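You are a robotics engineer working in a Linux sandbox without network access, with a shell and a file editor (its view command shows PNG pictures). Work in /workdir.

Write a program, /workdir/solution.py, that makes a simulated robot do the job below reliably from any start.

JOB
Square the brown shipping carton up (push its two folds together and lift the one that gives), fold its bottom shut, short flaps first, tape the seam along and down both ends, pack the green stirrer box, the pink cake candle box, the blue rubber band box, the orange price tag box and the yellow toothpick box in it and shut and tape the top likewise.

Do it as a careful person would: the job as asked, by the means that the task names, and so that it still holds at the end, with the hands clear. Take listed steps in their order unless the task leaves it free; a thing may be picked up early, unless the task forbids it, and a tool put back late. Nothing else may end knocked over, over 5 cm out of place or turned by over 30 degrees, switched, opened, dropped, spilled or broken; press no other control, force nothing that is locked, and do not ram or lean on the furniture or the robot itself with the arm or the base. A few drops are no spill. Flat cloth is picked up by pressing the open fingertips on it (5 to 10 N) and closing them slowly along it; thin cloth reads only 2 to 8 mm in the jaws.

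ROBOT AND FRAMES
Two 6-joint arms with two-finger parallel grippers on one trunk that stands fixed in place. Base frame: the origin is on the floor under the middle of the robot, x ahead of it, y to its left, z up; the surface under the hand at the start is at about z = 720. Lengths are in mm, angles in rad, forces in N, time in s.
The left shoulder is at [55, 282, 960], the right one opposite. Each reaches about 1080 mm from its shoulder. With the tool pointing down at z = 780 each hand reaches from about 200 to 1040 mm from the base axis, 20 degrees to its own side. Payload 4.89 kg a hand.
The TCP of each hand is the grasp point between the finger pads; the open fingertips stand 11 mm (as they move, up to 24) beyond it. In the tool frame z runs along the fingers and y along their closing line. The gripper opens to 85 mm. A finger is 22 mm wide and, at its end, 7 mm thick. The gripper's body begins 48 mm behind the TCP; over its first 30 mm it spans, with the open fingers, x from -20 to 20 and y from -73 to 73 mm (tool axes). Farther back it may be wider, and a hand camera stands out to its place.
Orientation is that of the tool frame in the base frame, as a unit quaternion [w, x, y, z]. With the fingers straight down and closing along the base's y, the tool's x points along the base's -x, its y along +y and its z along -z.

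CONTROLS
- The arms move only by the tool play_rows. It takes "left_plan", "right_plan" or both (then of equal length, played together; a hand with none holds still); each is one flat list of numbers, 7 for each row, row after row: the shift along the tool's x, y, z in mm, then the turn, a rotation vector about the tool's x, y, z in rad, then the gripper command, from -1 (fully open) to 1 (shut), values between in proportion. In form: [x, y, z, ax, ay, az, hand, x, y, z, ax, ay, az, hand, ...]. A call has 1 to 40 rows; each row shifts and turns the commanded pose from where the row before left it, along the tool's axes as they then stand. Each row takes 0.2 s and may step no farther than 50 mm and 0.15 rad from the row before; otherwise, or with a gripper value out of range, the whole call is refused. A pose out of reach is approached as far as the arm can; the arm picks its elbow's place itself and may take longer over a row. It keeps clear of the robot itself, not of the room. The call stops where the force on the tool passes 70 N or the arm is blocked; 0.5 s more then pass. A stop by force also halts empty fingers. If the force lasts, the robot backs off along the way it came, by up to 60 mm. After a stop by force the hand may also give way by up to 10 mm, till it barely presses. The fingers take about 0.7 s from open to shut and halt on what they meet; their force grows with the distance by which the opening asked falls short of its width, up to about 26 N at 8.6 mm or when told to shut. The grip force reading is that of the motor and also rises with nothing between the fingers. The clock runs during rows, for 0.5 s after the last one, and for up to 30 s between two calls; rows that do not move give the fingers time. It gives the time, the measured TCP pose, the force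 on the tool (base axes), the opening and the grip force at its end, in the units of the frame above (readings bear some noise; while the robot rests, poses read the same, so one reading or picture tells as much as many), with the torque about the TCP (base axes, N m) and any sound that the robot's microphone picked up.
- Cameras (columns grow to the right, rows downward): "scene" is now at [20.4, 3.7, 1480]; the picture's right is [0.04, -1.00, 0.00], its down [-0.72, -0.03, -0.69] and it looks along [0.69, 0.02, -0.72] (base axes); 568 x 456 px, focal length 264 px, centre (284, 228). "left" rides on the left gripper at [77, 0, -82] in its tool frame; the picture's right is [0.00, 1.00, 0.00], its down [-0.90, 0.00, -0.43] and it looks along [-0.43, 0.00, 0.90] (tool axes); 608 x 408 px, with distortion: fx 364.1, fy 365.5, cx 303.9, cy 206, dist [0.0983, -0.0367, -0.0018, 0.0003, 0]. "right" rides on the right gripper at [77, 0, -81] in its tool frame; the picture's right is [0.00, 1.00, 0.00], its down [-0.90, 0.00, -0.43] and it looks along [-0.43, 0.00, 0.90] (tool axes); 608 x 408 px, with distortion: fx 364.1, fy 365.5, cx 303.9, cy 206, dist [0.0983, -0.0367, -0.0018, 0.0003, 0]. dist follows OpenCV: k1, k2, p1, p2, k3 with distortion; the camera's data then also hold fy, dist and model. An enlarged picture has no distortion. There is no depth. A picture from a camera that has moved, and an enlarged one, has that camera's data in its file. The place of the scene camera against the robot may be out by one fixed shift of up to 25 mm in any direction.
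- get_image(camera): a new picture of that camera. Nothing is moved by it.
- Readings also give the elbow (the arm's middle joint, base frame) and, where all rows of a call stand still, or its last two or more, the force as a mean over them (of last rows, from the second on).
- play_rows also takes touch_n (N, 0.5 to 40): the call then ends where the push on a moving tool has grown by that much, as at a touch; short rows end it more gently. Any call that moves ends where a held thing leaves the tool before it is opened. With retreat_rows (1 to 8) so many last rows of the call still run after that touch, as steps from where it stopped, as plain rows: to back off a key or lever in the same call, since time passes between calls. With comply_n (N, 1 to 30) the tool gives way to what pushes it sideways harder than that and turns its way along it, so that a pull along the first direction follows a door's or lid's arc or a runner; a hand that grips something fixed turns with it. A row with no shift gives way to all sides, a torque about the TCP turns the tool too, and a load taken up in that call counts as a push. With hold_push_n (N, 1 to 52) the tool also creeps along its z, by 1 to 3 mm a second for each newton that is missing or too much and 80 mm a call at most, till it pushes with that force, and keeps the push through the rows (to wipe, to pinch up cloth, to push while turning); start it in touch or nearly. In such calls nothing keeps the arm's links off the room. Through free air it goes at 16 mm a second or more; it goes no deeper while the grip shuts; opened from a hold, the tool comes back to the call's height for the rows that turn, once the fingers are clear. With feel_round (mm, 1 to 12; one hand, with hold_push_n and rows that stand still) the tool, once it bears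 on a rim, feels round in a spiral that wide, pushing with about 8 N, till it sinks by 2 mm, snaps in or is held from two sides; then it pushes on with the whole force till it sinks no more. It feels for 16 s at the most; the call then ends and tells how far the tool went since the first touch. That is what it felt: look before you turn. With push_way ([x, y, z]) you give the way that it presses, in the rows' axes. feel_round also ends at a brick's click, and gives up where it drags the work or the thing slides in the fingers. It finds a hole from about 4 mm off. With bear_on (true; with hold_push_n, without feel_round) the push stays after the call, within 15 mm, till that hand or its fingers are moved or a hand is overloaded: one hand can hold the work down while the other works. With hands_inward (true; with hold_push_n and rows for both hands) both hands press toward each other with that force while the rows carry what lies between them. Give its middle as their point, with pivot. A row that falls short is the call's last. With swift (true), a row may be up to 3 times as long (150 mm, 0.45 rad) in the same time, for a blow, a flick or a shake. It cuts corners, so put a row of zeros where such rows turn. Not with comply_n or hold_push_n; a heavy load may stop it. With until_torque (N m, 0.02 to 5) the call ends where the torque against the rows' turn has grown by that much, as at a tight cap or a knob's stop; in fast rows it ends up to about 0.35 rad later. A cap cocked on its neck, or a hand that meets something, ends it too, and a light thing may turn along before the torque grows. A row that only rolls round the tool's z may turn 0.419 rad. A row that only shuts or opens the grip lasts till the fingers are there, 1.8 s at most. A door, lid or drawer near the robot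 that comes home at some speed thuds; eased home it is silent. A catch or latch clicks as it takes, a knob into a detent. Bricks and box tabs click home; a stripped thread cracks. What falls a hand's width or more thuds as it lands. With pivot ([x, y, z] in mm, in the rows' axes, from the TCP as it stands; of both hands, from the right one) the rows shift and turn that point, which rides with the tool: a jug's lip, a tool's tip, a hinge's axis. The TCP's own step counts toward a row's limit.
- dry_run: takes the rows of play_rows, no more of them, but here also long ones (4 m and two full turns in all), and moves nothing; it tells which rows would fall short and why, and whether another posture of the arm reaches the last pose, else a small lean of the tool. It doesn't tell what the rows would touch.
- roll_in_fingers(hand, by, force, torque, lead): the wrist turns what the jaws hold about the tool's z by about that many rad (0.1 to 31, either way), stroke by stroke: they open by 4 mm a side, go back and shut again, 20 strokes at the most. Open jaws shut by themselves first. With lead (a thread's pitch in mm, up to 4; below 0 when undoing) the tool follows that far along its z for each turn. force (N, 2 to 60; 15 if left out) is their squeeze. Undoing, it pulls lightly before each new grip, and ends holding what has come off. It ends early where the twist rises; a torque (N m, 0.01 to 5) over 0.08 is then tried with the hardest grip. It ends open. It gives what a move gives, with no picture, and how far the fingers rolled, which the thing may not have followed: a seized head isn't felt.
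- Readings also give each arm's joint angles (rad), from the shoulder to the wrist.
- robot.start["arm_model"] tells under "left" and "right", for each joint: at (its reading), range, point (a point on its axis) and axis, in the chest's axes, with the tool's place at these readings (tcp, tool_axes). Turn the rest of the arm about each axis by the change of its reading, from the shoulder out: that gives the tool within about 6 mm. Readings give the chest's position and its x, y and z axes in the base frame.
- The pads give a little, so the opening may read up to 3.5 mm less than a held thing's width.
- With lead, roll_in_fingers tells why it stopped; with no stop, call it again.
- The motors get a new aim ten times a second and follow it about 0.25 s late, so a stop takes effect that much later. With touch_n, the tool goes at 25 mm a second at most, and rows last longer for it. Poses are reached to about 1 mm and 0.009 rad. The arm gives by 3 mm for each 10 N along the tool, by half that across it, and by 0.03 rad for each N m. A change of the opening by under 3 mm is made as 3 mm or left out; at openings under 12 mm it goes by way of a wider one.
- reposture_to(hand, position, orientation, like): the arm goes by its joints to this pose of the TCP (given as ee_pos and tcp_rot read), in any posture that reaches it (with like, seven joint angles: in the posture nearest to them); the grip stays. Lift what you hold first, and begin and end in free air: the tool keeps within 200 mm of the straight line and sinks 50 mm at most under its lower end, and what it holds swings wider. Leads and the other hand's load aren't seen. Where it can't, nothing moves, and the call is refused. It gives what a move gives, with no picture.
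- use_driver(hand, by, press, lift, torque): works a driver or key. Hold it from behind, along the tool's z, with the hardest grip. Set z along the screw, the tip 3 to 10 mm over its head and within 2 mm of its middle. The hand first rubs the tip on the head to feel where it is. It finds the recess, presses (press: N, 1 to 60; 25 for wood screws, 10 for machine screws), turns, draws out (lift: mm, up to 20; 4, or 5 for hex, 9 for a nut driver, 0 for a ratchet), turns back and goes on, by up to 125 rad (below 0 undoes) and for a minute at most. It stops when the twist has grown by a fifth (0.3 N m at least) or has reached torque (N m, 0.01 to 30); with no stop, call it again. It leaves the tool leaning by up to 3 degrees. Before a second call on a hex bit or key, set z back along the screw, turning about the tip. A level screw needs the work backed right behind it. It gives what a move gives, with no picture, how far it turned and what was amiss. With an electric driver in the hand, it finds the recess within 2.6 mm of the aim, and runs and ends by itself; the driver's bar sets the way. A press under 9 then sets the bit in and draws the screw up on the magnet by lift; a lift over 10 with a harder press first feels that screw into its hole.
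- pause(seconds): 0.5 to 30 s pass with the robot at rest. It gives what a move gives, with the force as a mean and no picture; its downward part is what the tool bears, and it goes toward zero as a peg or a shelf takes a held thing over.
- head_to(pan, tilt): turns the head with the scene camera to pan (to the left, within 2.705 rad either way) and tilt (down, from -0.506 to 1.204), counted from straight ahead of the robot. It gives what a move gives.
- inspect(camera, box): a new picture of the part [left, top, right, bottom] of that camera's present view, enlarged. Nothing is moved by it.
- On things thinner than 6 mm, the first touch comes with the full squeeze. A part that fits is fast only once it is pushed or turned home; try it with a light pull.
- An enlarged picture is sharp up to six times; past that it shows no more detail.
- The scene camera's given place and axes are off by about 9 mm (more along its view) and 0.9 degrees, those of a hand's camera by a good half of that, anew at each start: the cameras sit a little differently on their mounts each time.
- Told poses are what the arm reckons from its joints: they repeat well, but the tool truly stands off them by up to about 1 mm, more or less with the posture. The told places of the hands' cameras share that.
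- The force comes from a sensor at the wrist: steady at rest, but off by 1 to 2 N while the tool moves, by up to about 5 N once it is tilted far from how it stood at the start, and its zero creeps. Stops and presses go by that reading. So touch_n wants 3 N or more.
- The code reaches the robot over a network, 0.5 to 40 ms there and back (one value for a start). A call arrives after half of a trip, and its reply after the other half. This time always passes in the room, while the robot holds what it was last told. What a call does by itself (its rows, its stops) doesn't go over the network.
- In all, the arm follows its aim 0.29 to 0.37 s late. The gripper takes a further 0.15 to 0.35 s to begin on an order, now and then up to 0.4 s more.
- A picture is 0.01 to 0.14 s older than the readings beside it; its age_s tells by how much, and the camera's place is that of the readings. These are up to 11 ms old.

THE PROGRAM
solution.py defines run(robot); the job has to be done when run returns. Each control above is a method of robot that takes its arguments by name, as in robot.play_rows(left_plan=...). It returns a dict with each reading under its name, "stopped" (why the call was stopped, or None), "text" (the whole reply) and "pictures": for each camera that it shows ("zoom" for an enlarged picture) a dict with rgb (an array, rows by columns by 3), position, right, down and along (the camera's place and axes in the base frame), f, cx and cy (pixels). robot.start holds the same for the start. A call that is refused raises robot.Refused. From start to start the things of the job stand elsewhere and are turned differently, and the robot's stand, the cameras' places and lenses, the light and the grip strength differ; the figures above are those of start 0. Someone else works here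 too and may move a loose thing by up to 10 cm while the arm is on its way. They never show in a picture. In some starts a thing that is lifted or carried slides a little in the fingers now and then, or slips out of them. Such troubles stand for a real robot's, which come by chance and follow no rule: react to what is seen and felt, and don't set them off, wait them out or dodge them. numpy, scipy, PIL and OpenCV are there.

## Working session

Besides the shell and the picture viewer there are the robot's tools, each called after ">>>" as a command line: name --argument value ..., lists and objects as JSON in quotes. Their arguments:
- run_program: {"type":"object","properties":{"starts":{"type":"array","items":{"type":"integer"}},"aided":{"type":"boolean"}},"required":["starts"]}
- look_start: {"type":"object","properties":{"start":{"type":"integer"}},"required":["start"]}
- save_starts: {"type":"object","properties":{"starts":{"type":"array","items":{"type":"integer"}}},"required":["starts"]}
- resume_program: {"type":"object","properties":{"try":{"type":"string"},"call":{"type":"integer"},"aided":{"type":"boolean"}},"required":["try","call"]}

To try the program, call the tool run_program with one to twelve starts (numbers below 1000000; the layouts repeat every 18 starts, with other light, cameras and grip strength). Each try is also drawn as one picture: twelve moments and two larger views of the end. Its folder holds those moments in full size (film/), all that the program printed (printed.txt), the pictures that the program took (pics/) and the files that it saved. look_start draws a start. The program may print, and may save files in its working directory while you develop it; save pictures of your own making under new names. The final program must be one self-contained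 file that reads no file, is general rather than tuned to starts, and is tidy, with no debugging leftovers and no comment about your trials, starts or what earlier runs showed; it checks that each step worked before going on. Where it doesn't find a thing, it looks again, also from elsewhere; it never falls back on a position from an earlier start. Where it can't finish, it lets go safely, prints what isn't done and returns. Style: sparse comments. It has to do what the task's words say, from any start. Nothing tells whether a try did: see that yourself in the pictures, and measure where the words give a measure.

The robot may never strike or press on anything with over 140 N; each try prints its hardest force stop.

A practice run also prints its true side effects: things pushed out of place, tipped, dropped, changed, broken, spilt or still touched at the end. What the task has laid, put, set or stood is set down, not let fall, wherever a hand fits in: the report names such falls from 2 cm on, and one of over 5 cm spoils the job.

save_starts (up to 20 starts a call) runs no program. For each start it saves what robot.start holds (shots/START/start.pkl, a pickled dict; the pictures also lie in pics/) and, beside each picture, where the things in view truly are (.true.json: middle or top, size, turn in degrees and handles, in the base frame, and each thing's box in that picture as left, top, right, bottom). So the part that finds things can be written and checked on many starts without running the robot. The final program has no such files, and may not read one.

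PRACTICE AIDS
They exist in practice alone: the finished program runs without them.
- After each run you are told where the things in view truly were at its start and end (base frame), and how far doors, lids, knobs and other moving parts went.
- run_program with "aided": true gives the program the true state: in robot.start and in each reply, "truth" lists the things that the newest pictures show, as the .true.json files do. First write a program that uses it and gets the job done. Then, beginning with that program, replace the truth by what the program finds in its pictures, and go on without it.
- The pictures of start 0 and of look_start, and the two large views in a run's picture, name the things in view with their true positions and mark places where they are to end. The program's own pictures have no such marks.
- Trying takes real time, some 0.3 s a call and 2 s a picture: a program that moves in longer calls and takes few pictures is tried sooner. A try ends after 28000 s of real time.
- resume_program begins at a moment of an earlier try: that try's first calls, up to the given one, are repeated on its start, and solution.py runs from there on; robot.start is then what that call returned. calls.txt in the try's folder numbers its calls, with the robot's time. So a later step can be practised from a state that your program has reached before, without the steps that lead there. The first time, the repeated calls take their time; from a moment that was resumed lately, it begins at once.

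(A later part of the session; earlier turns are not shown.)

```bash
cd /workdir && sed -n 561,1100p solution.py
```

```text
    def scene(self, shape, margin):
        """An enlarged picture of the shape and its surroundings."""
        pixels = self.whole.project(corners([(middle, axes, half + margin) for middle, axes, half in shape]))
        box = np.clip([pixels.min(0), pixels.max(0)], 0, self.whole.size).ravel()
        return self.view('scene', self.robot.inspect(camera='scene', box=[int(v) for v in box]))

    def table(self):
        return self.scene([block(V(800, -130, TABLE), np.eye(3), (520, 1040, 0))], 10)

    def boards(self, view):
        """Rough places of the goods boards, one on either side of the flat carton."""
        above, size = Map(view, BOARD_TOP - 3), (2 * OPEN_END, 350)
        flat = above.rectangle(above.cover('wood'), size, 45)
        cover = above.cover('wood', *GOODS) * (above.beyond(flat, size) > 3)
        beside = lambda hand: abs(above.places[..., 1] - flat[1] - SIDE[hand] * 280) < 120
        return {h: above.rectangle(np.float32(cover * beside(h)), BOARDS[h], 24) for h in HANDS}

    def calibrate(self, sightings, rough):
        """Corrects the three cameras so that all (hand, view) pairs agree on that hand's board; returns the boards."""
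        def shapes(x):
            for i, fix in enumerate(self.fix.values()):
                fix[:] = x[6 + 6 * i:12 + 6 * i]
            return {h: board_model(h)(x[3 * i:3 * i + 3]) for i, h in enumerate(HANDS)}

        def misses(x):
            shape = shapes(x)
            return np.concatenate([line.misses(shape[h]) for h, line in lines])

        prior = x = np.r_[rough['left'], rough['right'], np.zeros(18)]
        spread = np.r_[[50, 50, 10] * 2, 15, 15, 20, [12] * 3, ([4, 4, 7] + [7] * 3) * 2]
        lines = [(h, Silhouette(view, board_model(h)(search(board_model(h), rough[h], [view], 60, 5))).snap(16))
                 for h, view in sightings]
        for kind, span in ((Silhouette, 10), (Silhouette, 4), (Outline, 1.5), (Outline, 1.5), (Outline, 1.5)):
            x = solve(misses, x, prior, spread)
            shape = shapes(x)
            lines = [(h, kind(view, shape[h]).snap(span)) for h, view in sightings]
        shares = V(*[line.found(shape[h]) / max(20, line.asked) for h, line in lines])
        if shares.min() > 0.45 and shares.mean() > 0.68 and np.all(abs(x - prior) < 5 * spread):
            self.seen_boards = {h: Frame((*x[3 * i:3 * i + 2], BOARD_TOP), x[3 * i + 2]) for i, h in enumerate(HANDS)}
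            return self.seen_boards

    def floor(self, point):
        on_board = any(np.all(2 * abs(board.local(point)[:2]) < BOARDS[h]) for h, board in self.seen_boards.items())
        return BOARD_TOP if on_board else TABLE

    def front_edge(self, view, behind):
        """Where the table's wooden rim lies, this side of the given x."""
        above = Map(view, TABLE)
        xs, ys = above.places[:, 0, 0], above.places[0, :, 1]
        rim = (above.cover('rim')[:, abs(ys + 130) < 400].mean(1) > 0.75) & (xs < behind)
        return xs[rim].max() + Map.CELL / 2 if rim.any() else None

    def flat(self, edge, *hands):
        """The folded carton. Colour tells nothing this side of the table's edge, where much else is brown."""
        near = hands and self.hands(*hands)
        above = Map(near[0] if near else self.table(), TABLE + 10)
        x = above.rectangle((above.cover('wood') - 0.5) * (above.places[..., 0] > edge), (2 * OPEN_END, 350), 45)
        views = near or [self.scene(flat_model(x), 50)]
        x, share = fit(flat_model, search(flat_model, x, views, 18, 6), (5, 5, 3), views)
        if share > 0.52:
            return Frame((x[0], x[1], TABLE), x[2])

    def carton(self, model, guess, more, hands=()):
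        """The carton's figures; more holds first guesses of those after the yaw."""
        start = V(*guess.o[:2], guess.yaw, *more)
        near = hands and self.hands(*hands)
        for span, turn, step in ((27, 9, 3.), (120, 30, 6.)):
            views = near or [self.scene(model(start), span)]
            x = search(model, start, views, span, turn, step)
            x, share = fit(model, x, (6, 6, 3, 5, 8, 8)[:len(x)], views, reaches=(6, 4, 3, 2, 1.5))
            if share > (0.4 if hands else 0.66):
                return x

    def goods_at(self, name, size, x, views, span, turn):
        """Fits a box near x; returns how well it shows, and its figures."""
        model = goods_model(size)
        x = search(model, x, views, span, turn, 2.)
        x, share = fit(model, x, (5, 5, 5, 0.3, 0.7, 0.1), views, reaches=(3, 3, 2, 1.5), within=1.2)
        middle, axes, half = model(x)[0]
        top = middle + (grid(np.linspace(-0.9, 0.9, 15), np.linspace(-0.85, 0.85, 9), [1]) * half) @ axes.T
        coloured = max(view.share(view.mask(name, glare), top) * (1 - glare / 2) for view in views for glare in (0, 0.55))
        label = max(view.share(np.uint8((view.hsv[..., 1] < 0.25) & (view.hsv[..., 2] > 0.45)), top) for view in views)
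        return share * min(1, coloured / 0.16) * min(1, coloured + label + 0.3) * (1 if label > 0.1 else 0.75), x

    def goods_near(self, name, thing, size, view):
        worth, x = self.goods_at(name, size, (*thing.o[:2], thing.yaw, thing.o[2], thing.pitch, 0), [view], 16, 12)
        if worth > 0.65:
            return Frame((x[0], x[1], x[3]), x[2], x[4]), size
        return self.goods(name, [view], [thing.o[2] - size[2] / 2], size != GOODS[name])

    def goods(self, name, views, levels=(BOARD_TOP, TABLE), fallen=False, enough=0.55):
        """Looks for a box that rests at one of these levels; returns its frame and its size in that frame."""
        a, b, c = GOODS[name]
        best = enough, None, None
        for size, level in product(((a, b, c), (a, c, b), (b, c, a))[:3 if fallen else 1], levels):
            tried = []
            for middle, yaw, length, width in (extent(view, pixels, level + 0.75 * size[2])
                                               for view in views for pixels in view.blobs(name, level + size[2], 300)[:3]):
                if 0.5 * size[0] < length < a + 55 and all(np.linalg.norm(middle - t) > 20 for t in tried) and best[0] < 0.88:
                    tried.append(middle)
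                    for turn in (0, 90)[:2 if width > 0.7 * length else 1]:
                        start = *middle[:2], yaw + turn, level + size[2] / 2, 0, 0
                        worth, x = self.goods_at(name, size, start, views, 18, 36)
                        worth -= 0.05 * (size[1] != b) + 0.13 * (level in (TABLE, BOARD_TOP) and level != self.floor(middle))
                        best = max(best, (worth, x, size), key=lambda found: found[0])
        _, x, size = best
        return size and (Frame((x[0], x[1], x[3]), x[2], x[4]), size)

    def room(self, thing, size, view):
        """Where along the box the fingers keep farthest off its neighbours."""
        taken = cv2.morphologyEx(np.max([view.mask(c) for c in (*GOODS, 'red')], 0), cv2.MORPH_CLOSE, np.ones((9, 9), np.uint8))
        beside, most = size[1] / 2 + np.arange(8, 25, 4), min(size[0] / 2 - 16, 68 - size[0] / 2)
        fingers = lambda x: thing.o + grid(x + np.arange(-14, 15, 4), np.r_[beside, -beside], [size[2] / 2 - 6]) @ thing.R.T
        return min(np.linspace(-most, most, 7), key=lambda x: view.share(taken, fingers(x)) + 0.001 * abs(x))

    def held(self, name, size, hand, usual):
        """Where a held box sits: its middle in the tool's axes, and how far it is turned between the fingers."""
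        view, = self.hands(hand)
        p, R = self.arms.pose(hand)
        mask = cv2.medianBlur(view.mask(name), 7)
        patches = [c for c in cv2.findContours(mask, cv2.RETR_EXTERNAL, cv2.CHAIN_APPROX_NONE)[0]
                   if cv2.contourArea(c) > 500 and abs(c[..., 0].mean() - view.centre[0]) < 90]
        hull = cv2.convexHull(np.vstack(patches))[:, 0] if patches else np.zeros((1, 2))
        sides = zip(hull, np.roll(hull, 1, 0))
        rim = np.vstack([np.linspace(a, b, int(np.linalg.norm(b - a) / 8) + 1, False) for a, b in sides])
        rim = rim[view.inside(rim, 4)]
        if len(rim) < 30:
            return usual
        rim = view.rays(rim) @ view.axes

        def misses(x):
            points = (corners([block(p + R @ x[:3], R @ Ry(x[3]), size)]) - view.eye) @ view.axes
            return (rim @ ConvexHull(points[:, :2] / points[:, 2:]).equations.T).max(1) * view.focal[0] / 3

        x = solve(misses, usual, usual, V(4, 1, 3, 3))
        return x * V(1, 0, 1, 1) if np.mean(abs(misses(x)) < 1) > 0.7 else usual

    def gun(self, view):
        """By its red handle and the red hub of its roll."""
        patches = view.blobs('red', GUN_MIDDLE, 1200)
        handles = [e for e in (extent(view, p, GUN_MIDDLE) for p in patches) if 110 < e[2] < 185 and e[3] < 65]
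        hubs = [e for e in (extent(view, p, GUN_MIDDLE + HUB[2]) for p in patches) if 55 < e[3] and e[2] < 85]
        for handle, along, _, _ in handles:
            for hub, _, _, _ in hubs:
                seen, known = (hub - handle)[:2], (HUB - HANDLE)[:2]
                yaw = wrap(np.degrees(np.arctan2(*seen[::-1]) - np.arctan2(*known[::-1])), 360)
                if abs(np.linalg.norm(seen) - np.linalg.norm(known)) < 14 and abs(wrap(yaw - along)) < 10:
                    return Frame((hub + handle - Rz(yaw) @ (HUB + HANDLE)) / 2, yaw)

    def fallen_gun(self, views):
        """The gun in any pose: the lowest one whose drawing agrees with the colours in all of the views."""
        parts, ink = gun_parts(), {None: 1, 'tape': 2, 'red': 3}
        outline = np.vstack([points for points, _ in parts])
        masks = [np.maximum(2 * view.mask('tape', 0.45), 3 * view.mask('red', 0.45))[::2, ::2] for view in views]
        gain = np.array([[0, 0, 0, 0], [0, 0, -0.4, -1], [-0.4, 0, 0.4, -0.4], [-1, 0, -1, 1]])  # drawn, seen

        def frame(x):
            at = Frame(x[:3], *x[3:])
            at.o[2] = max(at.o[2], TABLE - (outline @ at.R[2]).min())
            return at

        def agreement(at):
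            counts = np.zeros((4, 4))
            for view, mask in zip(views, masks):
                drawn = np.zeros_like(mask)
                for points, colour in parts[::1 if at.local(view.eye)[2] > 0 else -1]:
                    pixels = np.int32(8 * view.project(at.o + points @ at.R.T))
                    cv2.fillConvexPoly(drawn, cv2.convexHull(pixels), ink[colour], shift=4)
                counts += np.bincount((4 * drawn + mask)[drawn > 0], minlength=16).reshape(4, 4)
            return counts

        def misfit(x):
            at = frame(x)
            return 20 * at(*-HANDLE)[2] + at.o[2] - x[2] - np.sum(gain * agreement(at))

        def polish(x):
            return minimize(misfit, x, method='Nelder-Mead', options={'initial_simplex': x + 8 * np.eye(7, 6), 'maxfev': 250}).x

        guesses = []
        for view, pixels in ((view, pixels) for view in views for pixels in view.blobs('red', GUN_MIDDLE, 1200)[:3]):
            middle, way = pixels.mean(0), np.linalg.eigh(np.cov(pixels.T))[1][:, 1]
            ends = middle + np.outer(np.percentile((pixels - middle) @ way, [0, 100]), way)
            for one, other in product(*np.stack([view.back(ends, TABLE + z) for z in range(15, 230, 15)], 1)):
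                for x, y, z in (one - other, other - one)[:2 * int(abs(np.linalg.norm(one - other) - 135) < 25)]:
                    yaw, pitch = np.degrees([np.arctan2(y, x), np.arctan2(-z, np.hypot(x, y))])
                    guesses += [V(*(one + other) / 2, yaw, pitch, roll) for roll in (0, 90, 180, 270)]
        if guesses:
            at = frame(polish(min(map(polish, sorted(guesses, key=misfit)[:4]), key=misfit)))
            counts = agreement(at)[2:]
            if np.all(counts[:, 2:].diagonal() > V(0.5, 0.72) * counts.sum(1)):
                return Frame(at(*-HANDLE), at.yaw, at.pitch, at.roll)

    def roller(self, place, axes):
        """How far the held gun's roller is from this place, along the gun's x and z."""
        view = self.scene([block(place, axes, (0, 0, 0))], 95)
        axis = axes[:, 2]
        toward = view.eye - place - axis * ((view.eye - place) @ axis)
        toward /= np.linalg.norm(toward)
        down = np.cross(axis, toward) * np.sign(np.cross(axis, toward) @ axes[:, 0])
        rows, columns = np.arange(-50, 50.1, 0.5), np.arange(-92, 92.1, 0.5)
        points = place + 0.8 * ROLLER_R * toward + rows[:, None, None] * down + columns[:, None] * axis
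        cover = view.sample(np.float32(view.mask('tape')), view.project(points))
        t, s = np.mgrid[-20:20.1:0.5, -32:32.1:0.5]
        band = (t < ROLLER_R) & (abs(s) < 24)
        zones = (band & (t > -8), 1), ((t > ROLLER_R) & (abs(s) < 24), -0.5), ((abs(t - 2) < 10) & (abs(s) > 24), -0.5)
        score = cv2.filter2D(cover, -1, np.float32(sum(zone * weight / zone.sum() for zone, weight in zones)))[40:-40, 64:-64]
        row, column = np.unravel_index(score.argmax(), score.shape)
        if score.max() > 0.6:
            return V(rows[40 + row] / (down @ axes[:, 0]), columns[64 + column])

    def taped(self, view, box, xs, zs):
        """Whether the seam is warmer in colour than the card on both sides of it, at each of these places (z from the top)."""
        ys = np.arange(-60, 61, 2)
        places = np.array([box.o + grid([x], ys, [SHUT_END + z]) @ box.R.T for x, z in product(xs, zs)])
        warmth = view.sample(view.warmth, view.project(places))
        zone = lambda middle, half: np.median(warmth[:, abs(ys - middle) < half], 1)
        lead = max((zone(y, 16) - np.maximum(zone(y - 38, 9), zone(y + 38, 9)) for y in range(-12, 13, 4)), key=np.mean)
        return lead > 0.12


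# ---------------------------------------------------------------- the job

FOOT = 90.  # where the lower middle crease of the flat carton ends, from its middle
PUSH_AT = -37.  # where along the right fold the finger stands, this side of the short board
BITE = 17.  # how far the fingertips reach down the goods
HAND_OUTLINE = np.array([(x, s * y, z) for s in (1, -1) for x, y, z in (
    (11, 38, 21), (-11, 38, 21), (14, 60, -27), (-14, 60, -27), (20, 68, -80), (-20, 68, -80),
    (-53, 25, -83), (-53, 25, -120), (100, 20, -85), (100, 20, -116))], float)
HAND_BULK = (HAND_OUTLINE[:, None] + HAND_OUTLINE).reshape(-1, 3) / 2
CARRY = TABLE + SHUT_END + OPEN_END + 45


def on_flap(angle, radius, lean=0.):
    """(inward, up) from the hinge of a fingertip that pushes a flap's outer face; 0 degrees is upright."""
    if angle >= -lean:
        return V(radius * sin(angle) - SKIN * cos(angle), radius * cos(angle) + SKIN * sin(angle))
    return on_flap(angle, FLAP, -angle) + (FLAP - radius) * V(sin(lean), -cos(lean))


def arc(start, end, step=8.):
    return np.linspace(start, end, int(np.ceil(abs(end - start) / step)) + 1)[1:]


def in_reach(hand, pose):
    wrist = pose[0] - 242 * pose[1][:, 2]
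    return np.linalg.norm(wrist - V(60, 420 * SIDE[hand], 960)) < 897


class Job:
    def __init__(self, robot):
        self.arms = Arms(robot)
        self.eyes = Eyes(robot, self.arms)
        self.boards = self.edge = self.lane = self.spot = self.box = self.gun = None
        self.put_back = self.gun_place = self.gun_way = self.holding = None

    def both(self, *pairs, **options):
        return self.arms.move(*map(list, zip(*pairs)), **options)

    def clear(self):
        """Hands high, out of the scene camera's way."""
        self.arms.move(left=(V(660, 300, TABLE + 450), DOWN, OPEN), right=(V(660, -260, TABLE + 450), DOWN, OPEN))

    def park(self, *hands):
        """Fingers down beside the carton: the way between postures that lie half a turn apart."""
        self.arms.move(**{h: (V(self.edge + 90, self.lane + SIDE[h] * 240, TABLE + 260), DOWN) for h in hands or HANDS})

    def come_in(self):
        """A hand that stands far out to the side comes in low, so that its arm passes under the shelf on the wall."""
        for hand in HANDS:
            x, y, _ = self.arms.aim[hand][0]
            if abs(y) > 460:
                way = V(max(x + 40, 400), SIDE[hand] * 380, TABLE + 230), V(660, SIDE[hand] * 280, TABLE + 250)
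                self.arms.go(hand, [(p, DOWN) for p in way], step=30)

    def survey(self):
        a, e = self.arms, self.eyes
        self.come_in()
        for distance, by_hand in ((380, False), (340, True), (420, False)):
            if by_hand:
                self.clear()
                a.move(right=looking_at(V(800, -60, TABLE), DOWN, 600))
                rough = e.boards(*e.hands('right'))
            self.clear()
            whole = e.table()
            if not by_hand:
                rough = e.boards(whole)
            sightings = [(h, e.scene(board_model(h)(rough[h]), 50)) for h in HANDS]
            for turn, back, inward in ((50, 20, -10), (0, 0, 60), (-90, 20, 40)):
                a.move(**{h: looking_at(V(rough[h][0] - back, rough[h][1] - SIDE[h] * inward, BOARD_TOP),
                                        Rz(SIDE[h] * turn) @ DOWN, distance) for h in HANDS})
                sightings += zip(HANDS, e.hands(*HANDS))
            self.boards = e.calibrate(sightings, rough)
            self.edge = self.boards and e.front_edge(whole, self.boards['left'](-160, 0)[0])
            if self.edge:
                break
            e.forget()
        else:
            raise Trouble('the goods boards and the table edge were not found')
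        self.gun = e.gun(whole)
        self.lane = max(-118., (self.boards['left'](0, -75)[1] + self.boards['right'](0, 55)[1]) / 2)
        self.spot = np.clip(700., self.edge + 100, self.edge + 140), self.lane

    def at_spot(self, height):
        return Frame((*self.spot, TABLE + height), 0)

    def see_carton(self, model, guess, more, hands=()):
        """Finds the carton again; returns its frame and its further figures."""
        a, e = self.arms, self.eyes
        x = e.carton(model, guess, more, hands)
        if x is None and hands:
            a.move(right=looking_at(guess(-30, 0, SHUT_END), flat_side('right', 30), 380))
            x = e.carton(model, guess, more, hands)
        elif x is None:
            free = {h: a.aim[h] for h in HANDS if not a.holds(h)}
            self.park(*free)
            a.move(**{h: looking_at(guess.o, flat_side(h, 15), 440) + (OPEN,) for h in free})
            x = e.carton(model, guess, more, tuple(free))
            self.park(*free)
            a.move(**free)
        if x is None:
            raise Trouble('the carton is not to be seen as it should be')
        return Frame((x[0], x[1], guess.o[2]), x[2]), x[3:]

    def see_standing(self, guess, *flaps, hands=()):
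        box, more = self.see_carton(standing_model(guess.o[2] - TABLE), guess, (0, *flaps), hands)
        if abs(more[0]) > 12:
            raise Trouble('the carton is out of square')
        box.flaps = more[1:]
        return box

    # ---- squaring up

    def see_flat(self):
        a, e = self.arms, self.eyes
        flat = e.flat(self.edge)
        if not flat:
            self.clear()
            flat = e.flat(self.edge)
        if not flat:
            a.move(right=looking_at(V(self.edge + 160, self.lane, TABLE), DOWN, 460))
            flat = e.flat(self.edge, 'right')
        if not flat:
            raise Trouble('the flat carton was not found')
        return flat

    def finger_play(self, flat):
        """The room left over when a finger stands between the left fold and the long board."""
        return min(-self.boards['left'].local(flat(x, 175))[1] for x in (-33, 25)) - BOARDS['left'][1] / 2 - 22

    def lay_out(self):
        """Slides the flat carton to where there is room for a hand at each fold."""
        a, board = self.arms, self.boards['right']
        goal = Frame((board(-90, 55)[0] + 12, max(board(-90, 55)[1], board(50, 55)[1]) + 179, TABLE), 0)
        goal.o[1] += min(0, self.finger_play(goal) - 9)  # where room is short, the carton eases the short board aside
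        grip = lambda f, z: tip_at(f(0, 0, z), f.R @ DOWN, OPEN)
        flat = self.see_flat()
        for tries in range(7):
            miss = goal.o - flat.o
            close = np.all(abs(V(*miss[:2], flat.yaw)) < V(5, 3, 1.5) * (1 + 0.25 * max(0, tries - 2)))
            if close and self.finger_play(flat) > 4 and board.local(flat(PUSH_AT, -194))[0] < -108:
                return flat
            a.move(right=[grip(flat, 120), grip(flat, 26)] if a.aim['right'][0][2] > TABLE + 150 else grip(flat, 26))
            before, flat = flat, self.see_flat()
            if not flat.near(before, 10, 4) or not a.move(right=grip(flat, 2), step=5, touch=4):
                a.move(right=grip(before, 160))
                continue
            z = a.aim['right'][0][2] - reach(OPEN) - TABLE - 5
            way, yaw = [flat], np.clip(-0.2 * flat.yaw, -2, 2)
            if np.linalg.norm(miss) < 20:  # it turns only while it slides, hence a detour
                way.append(Frame(goal.o + V(18, 10, 0), yaw))
            way.append(Frame(goal.o + np.clip(0.08 * (goal.o - way[-1].o), -8, 8), yaw))
            a.move(right=[grip(f, z) for f in way], step=14, turn=0.04)
            a.move(right=grip(way[-1], 70))
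            flat = self.see_flat()
        raise Trouble('the flat carton could not be slid into place')

    def square_up(self):
        for _ in range(3):
            flat = self.lay_out()
            opened = self.push_open(flat)
            if not opened:
                self.arms.move(**{h: self.arms.by(h, 120 * UP) for h in HANDS})
            self.park()
            if opened:
                guess = Frame(flat(0, FOOT - 55, END_WALL), flat.yaw)
                self.box, (skew,) = self.see_carton(lying_model(OPEN_END), guess, (0,))
                if abs(skew) > 20:
                    raise Trouble('the carton sprang back')
                return
        raise Trouble('the folds of the carton could not be caught')

    def push_open(self, flat):
        """Pushes the folds together, lifts the left one, and bends the creases past square so that they stay."""
        a = self.arms

        def fold(hand, y, z, lean):
            x, gap = (-4, 44.) if hand == 'left' else (PUSH_AT, SHUT)
            return tip_at(flat(x, y, z), flat.R @ flat_side(hand, lean), gap, -11)

        beside = 175 + min(4, self.finger_play(flat) / 2 - 1)
        a.move(left=[fold('left', beside, 90, 2), fold('left', beside, 18, 2)],
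               right=[fold('right', -183, 90, -1), fold('right', -183, 18, -1)])
        again = self.eyes.flat(self.edge)
        if again and not again.near(flat, 7, 3):
            return False
        for _ in range(5):
            a.move(left=fold('left', beside, -4, 2), step=4, touch=3)
            floor = a.pose('left')[0][2] - fold('left', beside, 0.5, 2)[0][2]
            if floor < 4:
                break
            beside += 1.5 if floor < 9.5 else -1.5  # it stands on the carton, or higher on the board
            a.move(left=fold('left', beside, 18, 2))
        else:
            return False
        a.move(left=fold('left', beside, floor + 3.5, 2), right=fold('right', -183, floor + 1.2, -1), step=8)

        def opened(angle):
            """The hands at the two folds, with the left wall pair standing at this angle."""
            foot = V(np.interp(angle, [0, 20, 80], [-35, -35, FOOT]), 3.5)
            high, low = foot + 210 * V(cos(angle), sin(angle)), foot - V(140, 0)
            span = np.linalg.norm(high - low)
            press = max(5., span - 328) / 2
            high = high + (low - high) / span * press
            lean = np.interp(angle, [0, 30, 100], [-1, -1, 42])
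            lift = 1.2 + 22 * max(0., sin(lean))
            slack = 3.5 * sin(angle) - min(press, np.interp(angle, [40, 90], [12, 1])) + lift * max(0., -cos(angle))
            return fold('left', high[0], floor + high[1], 2), fold('right', low[0] - slack, floor + lift, lean)

        a.move(*opened(0), step=3)
        if (a.force('left') - a.force('right')) @ flat.R[:, 1] < 20:
            return False
        for angles in (arc(0, 12, 2), arc(12, 40, 4), arc(40, 100, 5)):
            self.both(*map(opened, angles), step=20)

        def on_top(angle, above):
            point = flat(-4, FOOT + 210 * cos(angle) - 45, floor + 3.5 + 210 * sin(angle) + above)
            return tip_at(point, flat.R @ flat_side('right', 32), 44., 11)

        a.move(right=[fold('right', -112, 60, 30), fold('right', -120, 240, 22), on_top(100, 40), on_top(100, 14)])
        free = a.force('right')
        if not a.move(right=on_top(100, -8), step=3, touch=3):
            return False
        top = (a.aim['right'][0] - on_top(100, 0)[0])[2] - 3
        a.move(right=on_top(100, top), step=3)
        a.move(left=[a.by('left', V(0, 15, 5)), a.by('left', V(0, 70, 40))], step=20)
        for angle in arc(100, 134, 4):
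            # With less weight on it, the carton would roll over instead of bending.
            top -= np.clip(0.3 * (5 - (a.force('right') - free)[2]), -0.3, 0.7)
            a.move(right=on_top(angle, top))
        a.rest(8)
        a.move(right=[on_top(t, top) for t in arc(134, 86, 4)])
        a.move(right=[on_top(84, 10), on_top(84, 50)], step=10)
        return True

    # ---- turning over

    def tumble(self, start, goal, below, ahead, roll=-45, nearer=0.):
        """Takes the carton between both hands and turns it by a quarter, its near end going up."""
        def palms(frame, roll, half, turned=0.):
            poses, (along, _, high) = [], Ry(turned) @ V(-nearer, 0, 0)
            for s in (1, -1):
                out, up = V(0, s, 0), Ry(roll) @ UP
                z, x = -cos(30) * out - sin(30) * up, -sin(30) * out + cos(30) * up
                poses.append(tip_at(frame(along, s * half, high), frame.R @ np.array([x, np.cross(z, x), z]).T, 50., 11))
            return poses

        raised = lambda f, z: Frame(f.o + z * UP, f.yaw)
        hold = HALF_Y + SKIN - 4
        self.both(palms(raised(start, 110), roll / 2, 120), palms(start, roll, 100))
        self.both(palms(start, roll, hold), step=6)
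        way = []
        for t in np.r_[0, arc(0, 90, 7.5)]:
            o = start.o + (goal.o - start.o) * t / 90
            o[2] = TABLE + below * cos(t) + ahead * sin(t) + 8
            way.append(palms(Frame(o, start.yaw + (goal.yaw - start.yaw) * t / 90), t + roll, hold, t))
        self.both(*way, step=30)
        self.both(palms(raised(goal, -0.5), 90 + roll, hold, 90), step=3)
        self.both(palms(goal, 90 + roll, 85, 90), step=6)
        self.both(palms(raised(goal, 100), 10, 120))

    def stand_bottom_up(self):
        self.tumble(self.box, self.at_spot(OPEN_END), END_WALL, OPEN_END)
        self.park()
        self.box = self.see_standing(self.at_spot(OPEN_END), 0, 0)

    def turn_over(self):
        self.park()
        self.tumble(self.see_standing(self.box), self.at_spot(END_WALL), OPEN_END, END_WALL)
        lying, _ = self.see_carton(lying_model(SHUT_END), self.at_spot(END_WALL), (0,))
        self.tumble(lying, self.at_spot(SHUT_END), END_WALL, SHUT_END, -60, 15)
        self.park()
        self.box = self.see_standing(self.at_spot(SHUT_END), 0, 0)

    # ---- flaps

    def rest_beside(self, *hands):
        self.arms.move(**{h: (self.box(-20, SIDE[h] * 250, OPEN_END + 80), flat_side(h)) for h in hands or HANDS})

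    def spread(self):
        """Bends the long flaps outward, which makes room for the hands' cameras."""
        box = self.box

        def inside(angle, radius=50., clear=0.):
            out, up = on_flap(angle, radius) - V(clear, 0)
            return [tip_at(box(0, SIDE[h] * (HALF_Y + out), LONG_HINGE + up), box.R @ flat_side(h, 22), SHUT, 11)
                    for h in HANDS]

        self.both(inside(0, 130, 0), inside(0, 90, 16), inside(0, 50, 16))
        self.both(*map(inside, arc(0, 100)), step=15)
        self.both(*map(inside, arc(100, 40, 10)), inside(15, 130))
        self.rest_beside()

    def gather(self):
        """Brings the spread long flaps upright again."""
        a, box = self.arms, self.box

        def outside(angle, clear=0.):
            inward, up = on_flap(angle, 58) - V(clear, 0)
            return [tip_at(box(0, SIDE[h] * (HALF_Y - inward), LONG_HINGE + up), box.R @ flat_side(h, 3), SHUT, -11)
                    for h in HANDS]

        self.both([shifted(p, 90 * UP) for p in outside(-65, 12)], outside(-65, 12))
        self.both(*map(outside, arc(-65, 6)), step=12)
        a.rest(4)
        self.both(*map(outside, arc(6, -45, 10)), [shifted(p, 80 * UP) for p in outside(-45, 12)])

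    def set_flaps(self, bend, angle):
        """Bends the long flaps till they are seen to rest near this angle."""
        for _ in range(3):
            bend()
            self.box = self.see_standing(self.box, angle, angle)
            if np.all(abs(self.box.flaps - angle) < 20):
                return
        raise Trouble('the long flaps do not stay as they were bent')

    def shut(self):
        """Folds the short flaps, then the long ones; ends with the left hand holding both long flaps down."""
        a, box = self.arms, self.box
```

```bash
cd /workdir && sed -n 1101,1633p solution.py
```

```text
        def near(angle, radius=62., clear=0.):
            inward, up = on_flap(angle, radius) - V(clear, 0)
            return tip_at(box(inward - HALF_X, 34, SHORT_HINGE + up), box.R @ flat_side('left', 12), OPEN, 11, -OPEN / 2)

        def far(angle, radius=44., clear=0.):
            inward, up = on_flap(angle, radius) - V(clear, 0)
            return tip_at(box(HALF_X - inward, -40, SHORT_HINGE + up), box.R @ flat_side('right', 12), SHUT, 11, 6.5)

        def backing(angle, radius=48., clear=0.):
            inward, up = on_flap(angle, radius) - V(clear, 0)
            aside = np.interp(angle, [8, 48], [11, 0])  # keeps this wrist off the other arm's elbow
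            R = box.R @ Ry(angle) @ Rx(-aside) @ Ry(-42 - angle) @ DOWN
            return tip_at(box(inward - HALF_X, -5, SHORT_HINGE + up), R, 54., -11)

        a.move(left=[shifted(backing(0, 90, 50), V(0, 120, 0)), backing(0, 60, 40), backing(0, 48, 16)],
               right=[shifted(far(0, 100), V(-40, -160, 0)), shifted(far(0, 50, 20), V(0, -100, 0)), far(0, 44, 20)])
        a.move(left=[backing(t) for t in np.r_[0, arc(0, 48)]], right=[far(t) for t in np.r_[0, arc(0, 48)]], step=10)
        a.move(right=[far(t) for t in arc(48, 94)], step=15)
        a.move(left=[backing(t) for t in arc(48, 8, 10)] + [backing(0, 110, 20), near(0, 125, 10), near(0, 52, 10)])
        a.move(left=[near(t, np.interp(t, [0, 48], [52, 62])) for t in arc(0, 90, 7)], step=15)
        a.move(right=[far(94, 44), shifted(far(90), V(0, -5, 95))], left=shifted(near(90), -3.5 * UP))

        def right_flap(angle, press):
            """The fingers' end bears on the flap's top edge, which keeps the carton from sliding away."""
            lean = np.clip(33 - angle, 22, 55)
            radius = np.interp(angle, [50, 90], [FLAP, 50])
            touch = min(11, (FLAP - radius) / sin(angle + lean)) if angle + lean < 90 else -11
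            off = SKIN + touch * cos(angle + lean)
            inward, up = radius * sin(angle) - off * cos(angle), radius * cos(angle) + off * sin(angle)
            R = box.R @ flat_side('right', lean)
            return tip_at(box(30, inward - HALF_Y, LONG_HINGE + up) + press * R[:, 2], R, SHUT)

        left_start, right_start = box.flaps
        start = right_flap(right_start, -30)
        a.move(right=[(V(*start[0][:2], box.o[2] + OPEN_END + 70), start[1]), start, right_flap(right_start, -8)])
        a.move(right=right_flap(right_start, 3.5), step=3)
        for angles in (arc(right_start, 20, 5), arc(20, 50, 6), arc(50, 90, 6)):
            a.move(right=[right_flap(t, 3.5) for t in angles], step=15)
        a.move(right=a.by('right', -3.5 * UP), step=3)

        def left_flap(angle, clear=0.):
            inward, up = on_flap(angle, np.interp(angle, [20, 80], [58, 45])) - V(clear, 0)
            return tip_at(box(-80, HALF_Y - inward, LONG_HINGE + up), box.R @ Ry(-30) @ DOWN, 54., 11, 27)

        start = left_flap(left_start, 14)
        a.move(left=[a.by('left', V(0, 8, 100)), (V(*start[0][:2], box.o[2] + OPEN_END + 45), *start[1:]), start])
        free = a.force('left')
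        a.move(left=[left_flap(t) for t in arc(left_start, 40)], step=15)
        a.move(left=[left_flap(t) for t in arc(40, 90)] + [shifted(left_flap(90), -6 * UP)], step=15)
        a.move(right=a.by('right', V(0, -50, 70)))
        self.bear(free, 17)
        self.see_shut(*HANDS)
        if abs(a.pose('left')[0][2] - left_flap(90)[0][2]) > 9:
            raise Trouble('the flaps do not lie flat')

    def see_shut(self, *hands):
        self.arms.move(right=looking_at(self.box(30, 0, SHUT_END), flat_side('right', 15), 330) + (OPEN,))
        self.box = self.see_standing(self.box, hands=hands)

    # ---- the tape gun

    def see_gun(self):
        a, e = self.arms, self.eyes
        for _ in range(6):
            guess = self.gun.o if self.gun else self.boards['right'](50, -170)
            a.move(right=looking_at(guess, Rz(-20) @ DOWN, 330 if self.gun else 450) + (OPEN,))
            self.gun = e.gun(*e.hands('right'))
            if self.gun and self.gun.near(self.gun_place or self.gun, 110, 35, 360):
                return self.gun
            if self.gun_place:
                self.fetch_gun()
                self.gun = self.gun_place
            else:
                a.move(right=(V(660, -260, TABLE + 450), DOWN))
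                self.gun = e.gun(e.table()) or e.gun(*e.hands('right'))
        raise Trouble('the tape gun was not found at its place')

    def find_gun(self):
        """Looks for a fallen gun all over the right side of the table, then closely."""
        a, e = self.arms, self.eyes

        def around(point, distance):
            views, side = [], 1 if point[1] > self.lane - 220 else -1  # the camera keeps off the wall
            for turn in (90, 20):
                for lean in range(0, 46, 5):
                    pose = looking_at(point, Ry(-lean) @ Rz(side * turn) @ DOWN, distance) + (OPEN,)
                    if in_reach('right', pose) and a.reaches('right', [pose]):
                        a.move(right=pose)
                        views += e.hands('right')
                        break
            return e.fallen_gun(views)

        for x, y in ((270, -150), (160, -340), (270, 50)):
            rough = around(V(self.edge + x, self.lane + y, TABLE), 520)
            gun = rough and around(rough(-30, 0), 440)
            if gun:
                return gun
        raise Trouble('the tape gun fell and was not found again')

    def way_down(self, p, R):
        """From above the table's right side to this pose; the hand turns the way round that its last joint allows."""
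        middle = V(self.edge + 150, self.lane - 260, TABLE + 320)
        yaw = wrap(np.degrees(np.arctan2(-R[0, 1], R[1, 1])) + 20, 360) - 20
        p = V(*p[:2], max(p[2], TABLE + 5 - (HAND_OUTLINE @ R[2]).min()))
        return [(middle, Rz(yaw / 2) @ DOWN), (V(p[0], (p[1] + middle[1]) / 2, TABLE + 230), R), (p - 110 * R[:, 2], R), (p, R)]

    def ways_to_fetch(self, gun):
        """The ways down to the fallen gun's handle and down to its place, with the hand as upright as may be."""
        quarter = round(gun.roll / 90) % 4
        if quarter == 2:
            raise Trouble('the tape gun fell and lies upside down')
        # A gun that stood on edge is set down aslant and sinks onto its plate. The hand leans off the wall.
        turn, roll = {0: (0, 0), 1: (0, 45), 3: (180, 315)}[quarter]
        goal = Frame(self.gun_place.o, self.gun_place.yaw + turn, 0, roll)
        goal.o[2] = TABLE - min(((points + HANDLE) @ goal.R[2]).min() for points, _ in gun_parts())
        choices = product((55, 85), (0, 180), range(-45, 46, 10), range(-20, 21, 10))
        for back, turn, lean, aside in sorted(choices, key=lambda c: c[0] + abs(c[2] - gun.pitch) + 2 * abs(c[3])):
            grip, axes = V(-back, HANDLE[1], 0), Rx(-90 * quarter) @ Ry(-lean) @ Rz(turn) @ DOWN
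            there, home = self.way_down(gun(*grip), gun.R @ Rx(aside) @ axes), self.way_down(goal(*grip), goal.R @ axes)
            x, y, z = (grip + HAND_BULK @ axes.T - HUB * V(1, 1, 0)).T
            free = all(in_reach('right', pose) and self.clears(pose, SHUT_END + 8, HAND_BULK) for pose in there[2:] + home[2:])
            if free and np.all((np.hypot(x, y) > 56) | (abs(z) > 32)) and self.arms.reaches('right', there + there[1::-1] + home):
                return there, home
        raise Trouble('the tape gun fell and lies out of reach')

    def fetch_gun(self):
        """Takes a fallen gun back to its place and lays it flat."""
        a = self.arms
        self.see_shut('right')
        there, home = self.ways_to_fetch(self.find_gun())
        a.move(right=[pose + (56.,) for pose in there[:-1]])
        a.move(right=there[-1], step=15, touch=5)
        if np.linalg.norm(a.aim['right'][0] - there[-1][0]) < 18:
            a.grip('right', SHUT)
        if not 15 < a.gap('right') < 42:
            a.grip('right', 56.)
            a.move(right=there[-2::-1])
            return
        self.put_back = lay = lambda: self.lay_gun(home[:2] + [shifted(home[-1], 70 * UP)], home[-1][0])
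        self.carry([a.by('right', 50 * UP), there[1], there[0]])
        a.move(right=home[-2::-1] if lay() else a.by('right', 60 * UP))

    def take_gun(self):
        a, e = self.arms, self.eyes
        for _ in range(5):
            gun = self.see_gun()
            # Turned to the right as far as it may be, so that the wrist keeps off the wall.
            p, R = gun(*GUN_GRIP), Rz(np.clip(-7, gun.yaw - 15, gun.yaw)) @ GUN_AXES
            above, close = (p + V(20, 50, 105), R, 60.), (p + V(-10, 0, 50), R, 60.)
            a.move(right=above)
            view, = e.hands('right')
            if view.share(view.mask('red'), gun(*HUB) + grid([-20, 0, 20], [-20, 0, 20], [0])) < 0.6:
                continue
            a.move(right=close)
            if not a.move(right=(p,), step=20, touch=8):
                a.grip('right', SHUT)
            if abs(a.gap('right') - HANDLE_GAP) > 3:
                a.grip('right', 60.)
                a.move(right=[close, above])
                continue
            upright = V(self.edge + 170, self.lane - 185, TABLE + 420), Ry(85) @ Rx(90) @ GUN_AXES
            way = [(p, R), (p + V(0, 0, 50), R), (p + V(20, 60, 95), R), upright]
            self.gun_place, self.gun_way, self.put_back = self.gun_place or gun, self.gun_way or way, self.put_gun
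            if self.carry(way[1:]):
                return
        raise Trouble('the tape gun could not be taken')

    def has_gun(self):
        if self.arms.gap('right') < HANDLE_GAP - 7:
            self.put_back = None
        return self.put_back is not None

    def carry(self, way):
        """Goes on for as long as the gun stays in the hand."""
        for pose in way:
            if self.has_gun():
                self.arms.move(right=pose)
        return self.has_gun()

    def lay_gun(self, way, p):
        """Carries the gun along the way and lowers the hand to p; False if the gun was lost before."""
        a = self.arms
        if not self.carry(way):
            return False
        for _ in range(3):  # a gun that hangs nose down touches early and swings level
            a.move(right=(p - 10 * UP,), step=3, touch=4)
            if a.aim['right'][0][2] < p[2] + 5:
                break
        a.grip('right', 60.)
        self.put_back = None
        return True

    def put_gun(self):
        p = self.gun_way[0][0]
        if self.lay_gun(self.gun_way[:0:-1] + [(p + 24 * UP,)], p):
            self.arms.move(right=[(p + V(-10, 0, 50),), (p + V(20, 50, 105),), (p + V(20, 150, 200), DOWN)])

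    def settle_gun(self):
        """Lays the gun down anew if it has come to lie off its place."""
        for tries in range(3):
            if self.see_gun().near(self.gun_place, 36, 25):
                return
            if tries < 2:
                self.take_gun()
                self.put_gun()
        raise Trouble('the tape gun lies off its place')

    # ---- taping

    def bear(self, free, force):
        """The left hand presses down with this force."""
        a = self.arms
        for _ in range(6):
            missing = force - (a.force('left') - free)[2]
            if abs(missing) < 2:
                break
            a.move(left=a.by('left', -np.clip(missing / 2.4, -4, 4) * UP), step=4)
        self.holding = a.aim['left']

    def hold(self, pose, force):
        """The left hand comes down on the shut flaps."""
        a = self.arms
        a.move(left=[shifted(pose, 50 * UP), shifted(pose, 12 * UP)])
        free = a.force('left')
        a.move(left=shifted(pose, -3 * UP), step=4)
        self.bear(free, force)

    def hold_seam(self):
        self.hold(tip_at(self.box(-80, 0, SHUT_END), self.box.R @ Ry(-30) @ DOWN, 54., 11), 17)

    def gun_in_hand(self):
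        """How far the gun has turned between the fingers, and the way from its roller to the grip."""
        a = self.arms
        for shift in (V(0, 0, 0), V(-40, -40, -20), V(20, -50, 30)):
            a.move(right=shifted(self.gun_way[-1], shift))
            a.rest()
            p, R = a.pose('right')
            axes, lever = R @ GUN_AXES.T, ROLLER - GUN_GRIP
            off = self.eyes.roller(p + axes @ lever, axes)
            if off is not None:
                lever += V(off[0], 0, off[1])
                sag = np.degrees(np.arctan2(-lever[2], lever[0]))
                return sag, -Ry(-sag) @ lever

    def ready_gun(self):
        """Has the gun in hand; takes it anew where it sits badly."""
        for tries in range(3):
            if not self.has_gun():
                self.take_gun()
            seat = self.gun_in_hand()
            if seat and (abs(seat[0]) < 6.5 or tries == 2):
                return seat
            self.put_gun()
        raise Trouble('the roller of the tape gun is not to be seen')

    def draw_strip(self, sag, lever):
        """One strip toward the robot: up the far end, along the seam, down the near end. False if none came off."""
        a, box = self.arms, self.box
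        end, top, low = END_WALL + ROLLER_R, SHUT_END + ROLLER_R, SHUT_END - 58
        a.move(left=self.holding, step=4)  # any stop in between has eased this hand too

        def gun(x, z, lean):
            axes = box.R @ Ry(90 - lean) @ Rx(90)
            return box(x, 0, z) + axes @ lever, axes @ Ry(-sag) @ GUN_AXES, SHUT

        def roller():
            p, R = a.pose('right')
            return box.local(p - R @ (Ry(-sag) @ GUN_AXES).T @ lever)

        def roll(stations, into, give, off):
            """Runs the roller through (x, z, lean, force); off is how far the aim lies inside the face."""
            for i, (x, z, lean, force) in enumerate(stations):
                for tries in range(9):
                    a.move(right=gun(*V(x, z) + off * into, lean), step=7)
                    push = -(box.R.T @ (a.force('right') - free))[[0, 2]] @ into
                    off += give * np.clip(force - push, -4, 4) + (2 if push < 1 else 0)
                    if abs(force - push) < 1.5 or i and push > 3:
                        break
                    if tries == 8 or off > 26:
                        raise Trouble('the roller does not bear on the carton')
            return off

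        a.move(right=[gun(end + 14, top + 35, 15), gun(end + 14, low + 52, 9), gun(end + 14, low, 5)])
        free = a.force('right')
        roll([(end, z, 5, 5.5) for z in (low, low + 18, low + 36, low + 50)], V(-1, 0), 1.4, 4)
        far = roller()[0] - ROLLER_R + 2.5
        a.move(right=[gun(far + 14, low + 52, 5), gun(far + 14, top + 6, 8), gun(far - 10, top + 6, 8)], step=7)
        free = a.force('right')
        down = roll([(far - x, top, 8, 9) for x in (10, 45, 75, 105, 135)], V(0, -1), 0.42, 2)
        beside = box(40, 165, SHUT_END + 95), box.R @ flat_side('left', 25), OPEN
        a.move(left=[a.by('left', V(-15, 0, 40)), shifted(beside, V(-110, 0, 0)), beside])
        if not self.eyes.taped(*self.eyes.hands('left'), box, range(45, 100, 10), [0]).any():
            a.move(left=[shifted(beside, V(-110, 0, 0)), (box(-110, 40, SHUT_END + 80), box.R @ Ry(-30) @ DOWN, 54.)])
            self.hold_seam()
            a.move(right=gun(far - 120, top + 45, 5))
            return False
        leaning = (145, 12, 8.5), (165, 24, 8), (185, 36, 7), (205, 48, 6.5)
        down = roll([(far - x, top, lean, force) for x, lean, force in leaning], V(0, -1), 0.45, down)
        self.hold(tip_at(box(35, 40, SHUT_END), box.R @ flat_side('left', 25), 54., 11), 16)
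        near = far - 2 * END_WALL
        a.move(right=[gun(near - 10, top - down, 48), gun(near - 20, top - down - 2, 48),
                      gun(near - 20, SHUT_END - 6, 48)], step=5)
        free = a.force('right')
        with suppress(Trouble):  # the strip is looked over next, and drawn again if it falls short
            roll([(near - ROLLER_R, z, 48, 5.5) for z in (SHUT_END - 7, low + 36, low + 18, low)], V(1, 0), 1.1, 4)
        a.move(right=[gun(near - 26, low, 48), gun(near - 38, low + 12, 36), gun(near - 38, SHUT_END - 10, 22),
                      gun(near - 35, top + 45, 5)], step=25)
        a.move(left=[a.by('left', V(0, 10, 30)), a.by('left', V(-40, 170, 100))])
        a.move(right=self.gun_way[-1])
        return True

    def strip_lies(self):
        """Whether tape shows along the seam and down both ends."""
        a, e = self.arms, self.eyes
        self.box = box = self.see_standing(self.box)
        view = e.scene(standing_model(box.o[2] - TABLE)((*box.o[:2], box.yaw, 0)), 10)
        if not (e.taped(view, box, range(-98, 99, 7), [0]).all() and e.taped(view, box, [-END_WALL], range(-38, -7, 5)).all()):
            return False
        beside, R = a.aim['left'], box.R @ Ry(-25) @ Rz(180) @ DOWN
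        a.move(left=(box(END_WALL + 58, 95, SHUT_END + 160) - R @ CAMERA, R, SHUT))
        far_end = e.taped(*e.hands('left'), box, [END_WALL], range(-38, -13, 6)).mean() > 0.5
        a.move(left=beside)
        return far_end

    def tape(self):
        a = self.arms
        for _ in range(3):
            seat = self.ready_gun()
            try:
                if not self.draw_strip(*seat):
                    continue
            except Trouble:
                if self.has_gun():
                    raise
                a.move(right=a.by('right', 80 * UP))
                continue
            if self.strip_lies():
                return self.put_gun()
            a.move(left=(self.box(-110, 40, SHUT_END + 90), self.box.R @ Ry(-30) @ DOWN, 54.))
            self.hold_seam()
        raise Trouble('the tape does not lie along the whole seam')

    # ---- packing

    def seek(self, name, tops, stage):
        """Looks for one of the goods, more thoroughly at each stage."""
        a, e = self.arms, self.eyes
        levels = BOARD_TOP, TABLE
        if stage == 0:
            return e.goods(name, [e.table()], enough=0.7)
        if stage == 2:
            a.move(left=(self.box(0, 0, OPEN_END + 90), flat_side('left'), OPEN))
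            views, levels = e.hands('left'), {TABLE + 4 * SKIN, *tops.values()}
        else:
            out, z = 260 if stage == 1 else 190, CARRY + 50 * stage
            a.move(**{h: (V(min(self.boards[h].o[0], 800), self.lane + SIDE[h] * out, z), flat_side(h), OPEN) for h in HANDS})
            views = e.hands(*HANDS) + [e.table()]
        found = e.goods(name, views, levels, fallen=True)
        self.rest_beside()
        return found

    def clears(self, pose, top=OPEN_END, hand=HAND_OUTLINE):
        """Whether the hand keeps off the carton and its spread flaps."""
        x, y, z = self.box.local(pose[0] + hand @ pose[1].T).T
        return not np.any((abs(x) < END_WALL + 6) & (abs(y) < HALF_Y + 8 + np.clip(z - 30, 0, 52)) & (z < top))

    def grasp(self, hand, thing, size, along=0., play=15.):
        """The poses above and at a box, to take it across its width; they lean as far as reach and room need."""
        level = thing.R @ Rz(wrap(thing.yaw + 90 - 30 * SIDE[hand]) + 30 * SIDE[hand] - thing.yaw) @ flat_side(hand)
        for about_x, about_y in sorted(product(range(-24, 25, 3), range(-33, 34, 3)), key=np.linalg.norm):
            p, R, _ = tip_at(thing(along, 0, size[2] / 2 - BITE), level @ Rx(about_x) @ Ry(about_y), size[1])
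            poses = [(p - back * R[:, 2], R, min(OPEN, size[1] + play + abs(about_x) / 3)) for back in (105, 40, 0)]
            if all(in_reach(hand, pose) and self.clears(pose) for pose in poses):
                return poses

    def nudge(self, hand, thing, size, way):
        """Presses the fingertips on a box and slides it off what crowds it; returns where it should be now."""
        a, shift = self.arms, 28 * way * V(1, 1, 0)
        on_top = tip_at(thing(0, 0, size[2] / 2) - size[1] / 5 * way, a.aim[hand][1], SHUT)
        a.go(hand, [shifted(on_top, 50 * UP), shifted(on_top, 14 * UP)], step=20)
        if a.go(hand, shifted(on_top, -10 * UP), step=3, touch=3):
            a.go(hand, [a.by(hand, -2 * UP), a.by(hand, shift - 2 * UP)], step=6)
        a.go(hand, a.by(hand, 40 * UP))
        return Frame(thing.o + shift, thing.yaw)

    def pick(self, hand, name, thing, size):
        """Takes the box and lifts it; returns its size and its seat in the hand, or None."""
        a, e = self.arms, self.eyes
        hover = lambda point: a.go(hand, (V(min(point[0], 820), point[1], CARRY), flat_side(hand)))
        seat, way_out, play = None, None, 15
        hover(thing.o)
        for _ in range(7):
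            poses = self.grasp(hand, thing, size)
            if not poses:
                break
            a.go(hand, poses[0])
            view, = e.hands(hand)
            before, (thing, size) = thing, e.goods_near(name, thing, size, view) or (None, size)
            poses = thing and self.grasp(hand, thing, size, e.room(thing, size, view), play)
            if not poses:
                break
            if way_out is not None and thing.near(before, 5, 6):
                thing, way_out, play = self.nudge(hand, thing, size, way_out), None, 23
                continue
            way_out = None
            if not thing.near(before, 14, 12):
                continue
            above, close, at = poses
            a.go(hand, close)
            free = a.moment(hand)
            if a.go(hand, at, step=15, touch=5):
                way_out = at[1][:, 1] * np.sign((a.moment(hand) - free) @ at[1][:, 0])
                continue
            a.grip(hand, SHUT)
            if abs(a.gap(hand) - size[1] + 1.5) < 4:
                x, _, z = thing.R[:, 0] @ at[1]
                seat = np.r_[(thing.o - at[0]) @ at[1] * V(1, 0, 1), np.degrees(np.arctan(-z / x))]
                self.put_back = lambda: self.set_down(hand, above[:2], at, size)
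                a.go(hand, above[:2], step=30)
                break
            a.grip(hand, at[2])
        if a.aim[hand][0][2] < TABLE + 100:
            a.go(hand, (a.aim[hand][0] - 80 * a.aim[hand][1][:, 2],))
        hover(a.aim[hand][0])
        if seat is not None and a.gap(hand) > size[1] - 7:
            return size, seat

    def set_down(self, hand, above, at, size):
        a = self.arms
        a.go(hand, [(V(*a.aim[hand][0][:2], CARRY),), (V(*above[0][:2], CARRY),), above])
        a.go(hand, at[:2], step=10, touch=3)
        a.grip(hand, size[1] + 12.)
        a.go(hand, [above, (V(*above[0][:2], CARRY),)])

    def place(self, hand, name, size, seat, end, level):
        """Sets the held box down across the carton, at one end; returns where it is seen there."""
        a, e = self.arms, self.eyes
        for tries in range(3):
            self.box = box = self.see_standing(self.box, *self.box.flaps)
            over = V(*box(-25, 0)[:2], CARRY), box.R @ flat_side(hand)
            a.go(hand, over)
            if a.gap(hand) < size[1] - 7:
                return None
            seat = e.held(name, size, hand, seat)
            if abs(seat[0]) > 24 or abs(seat[3]) > 30:
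                break
            tilt, play = np.clip(seat[3], -6, 6), max(0, 62 - size[0] / 2)
            aside = np.clip(SIDE[hand] * seat[0], -play, play)
            lying = Frame(V(*box(end * min(46, 70 - size[1] / 2), aside)[:2], level + size[2] / 2), box.yaw + 90)
            # The hand leans toward the middle, so that its body clears the end wall.
            for lean in (7, 11, 15)[:2 + end]:
                R = box.R @ Ry(-lean * end) @ flat_side(hand) @ Ry(-tilt)
                p = lying.o + UP * (1.5 + size[1] / 2 * sin(lean) + size[0] / 2 * abs(sin(seat[3] - tilt))) - R @ seat[:3]
                if in_reach(hand, (p, R)):
                    break
            above = p - 105 * R[:, 2], R
            a.go(hand, above, step=25)
            a.go(hand, (p,), step=15, touch=3.5)
            short = a.aim[hand][0][2] - p[2]
            if short < 10 + 4 * tries:
                a.grip(hand, size[1] + 6.)
                self.put_back = None
                a.go(hand, [(a.aim[hand][0] - 30 * R[:, 2],), above, over], step=30)
                a.go(hand, shifted(over, 25 * UP) + (OPEN,))
                return e.goods_near(name, lying, size, *e.hands(hand))
            a.go(hand, [above, over], step=25)
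            self.rest_beside(hand)
        self.put_back()

    def pack(self):
        """Two stacks, one on each of the bottom's short flaps."""
        self.set_flaps(self.spread, -47)
        tops = {end: TABLE + 4 * SKIN for end in (1, -1)}
        for name, end in zip(GOODS, (1, -1, 1, -1, -1)):
            found, stage = None, 0
            for _ in range(16):
                if not found:
                    found, stage = self.seek(name, tops, stage % 4), stage + 1
                    continue
                thing, size = found
                x, y, _ = self.box.local(thing.o)
                if abs(x) < HALF_X and abs(y) < HALF_Y:
                    break
                if tops[end] + size[2] > TABLE + SHUT_END + SHORT_HINGE:
                    end = min(tops, key=tops.get)
                hand, found = 'left' if y > 0 else 'right', None
                held = self.pick(hand, name, thing, size)
                if held:
                    found, stage = self.place(hand, name, *held, end, tops[end]), 2
                self.put_back = None
                self.rest_beside(hand)
            else:
                raise Trouble('the %s box could not be packed' % name)
            points = corners([block(thing.o, thing.R, size)])
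            for side in tops:
                if (side * self.box.local(points)[:, 0]).max() > 22:
                    stacked = tops[side] + size[2]
                    tops[side] = stacked if abs(points[:, 2].max() - stacked) < 8 else max(tops[side], points[:, 2].max())
        self.box = self.see_standing(self.box, *self.box.flaps)
        self.set_flaps(self.gather, -10)

    def let_go(self):
        """Lays down what is held and takes the hands away."""
        a = self.arms
        raised = lambda hand: a.go(hand, a.by(hand, UP * np.clip(TABLE + 330 - a.aim[hand][0][2], 40, 180)), step=20)
        for action in (lambda: raised('right'), lambda: raised('left'), self.put_back):
            try:
                action and action()
            except (Trouble, a.robot.Refused) as trouble:
                print('While letting go:', trouble)


def run(robot):
    job = Job(robot)
    steps = [('find the things', job.survey),
             ('square the carton up', job.square_up),
             ('stand it bottom up', job.stand_bottom_up),
             ('shut the bottom', job.shut),
             ('tape the bottom', job.tape),
             ('lay the tape gun aside', job.settle_gun),
             ('turn it over', job.turn_over),
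             ('pack the goods', job.pack),
             ('shut the top', job.shut),
             ('tape the top', job.tape),
             ('put the tape gun back', job.settle_gun)]
    for i, (_, step) in enumerate(steps):
        try:
            step()
        except Exception as trouble:
            job.let_go()
            print('Stopped: %s. Not done: %s.' % (trouble, ', '.join(name for name, _ in steps[i:])))
            return
    print('The carton is packed, shut and taped.')
```

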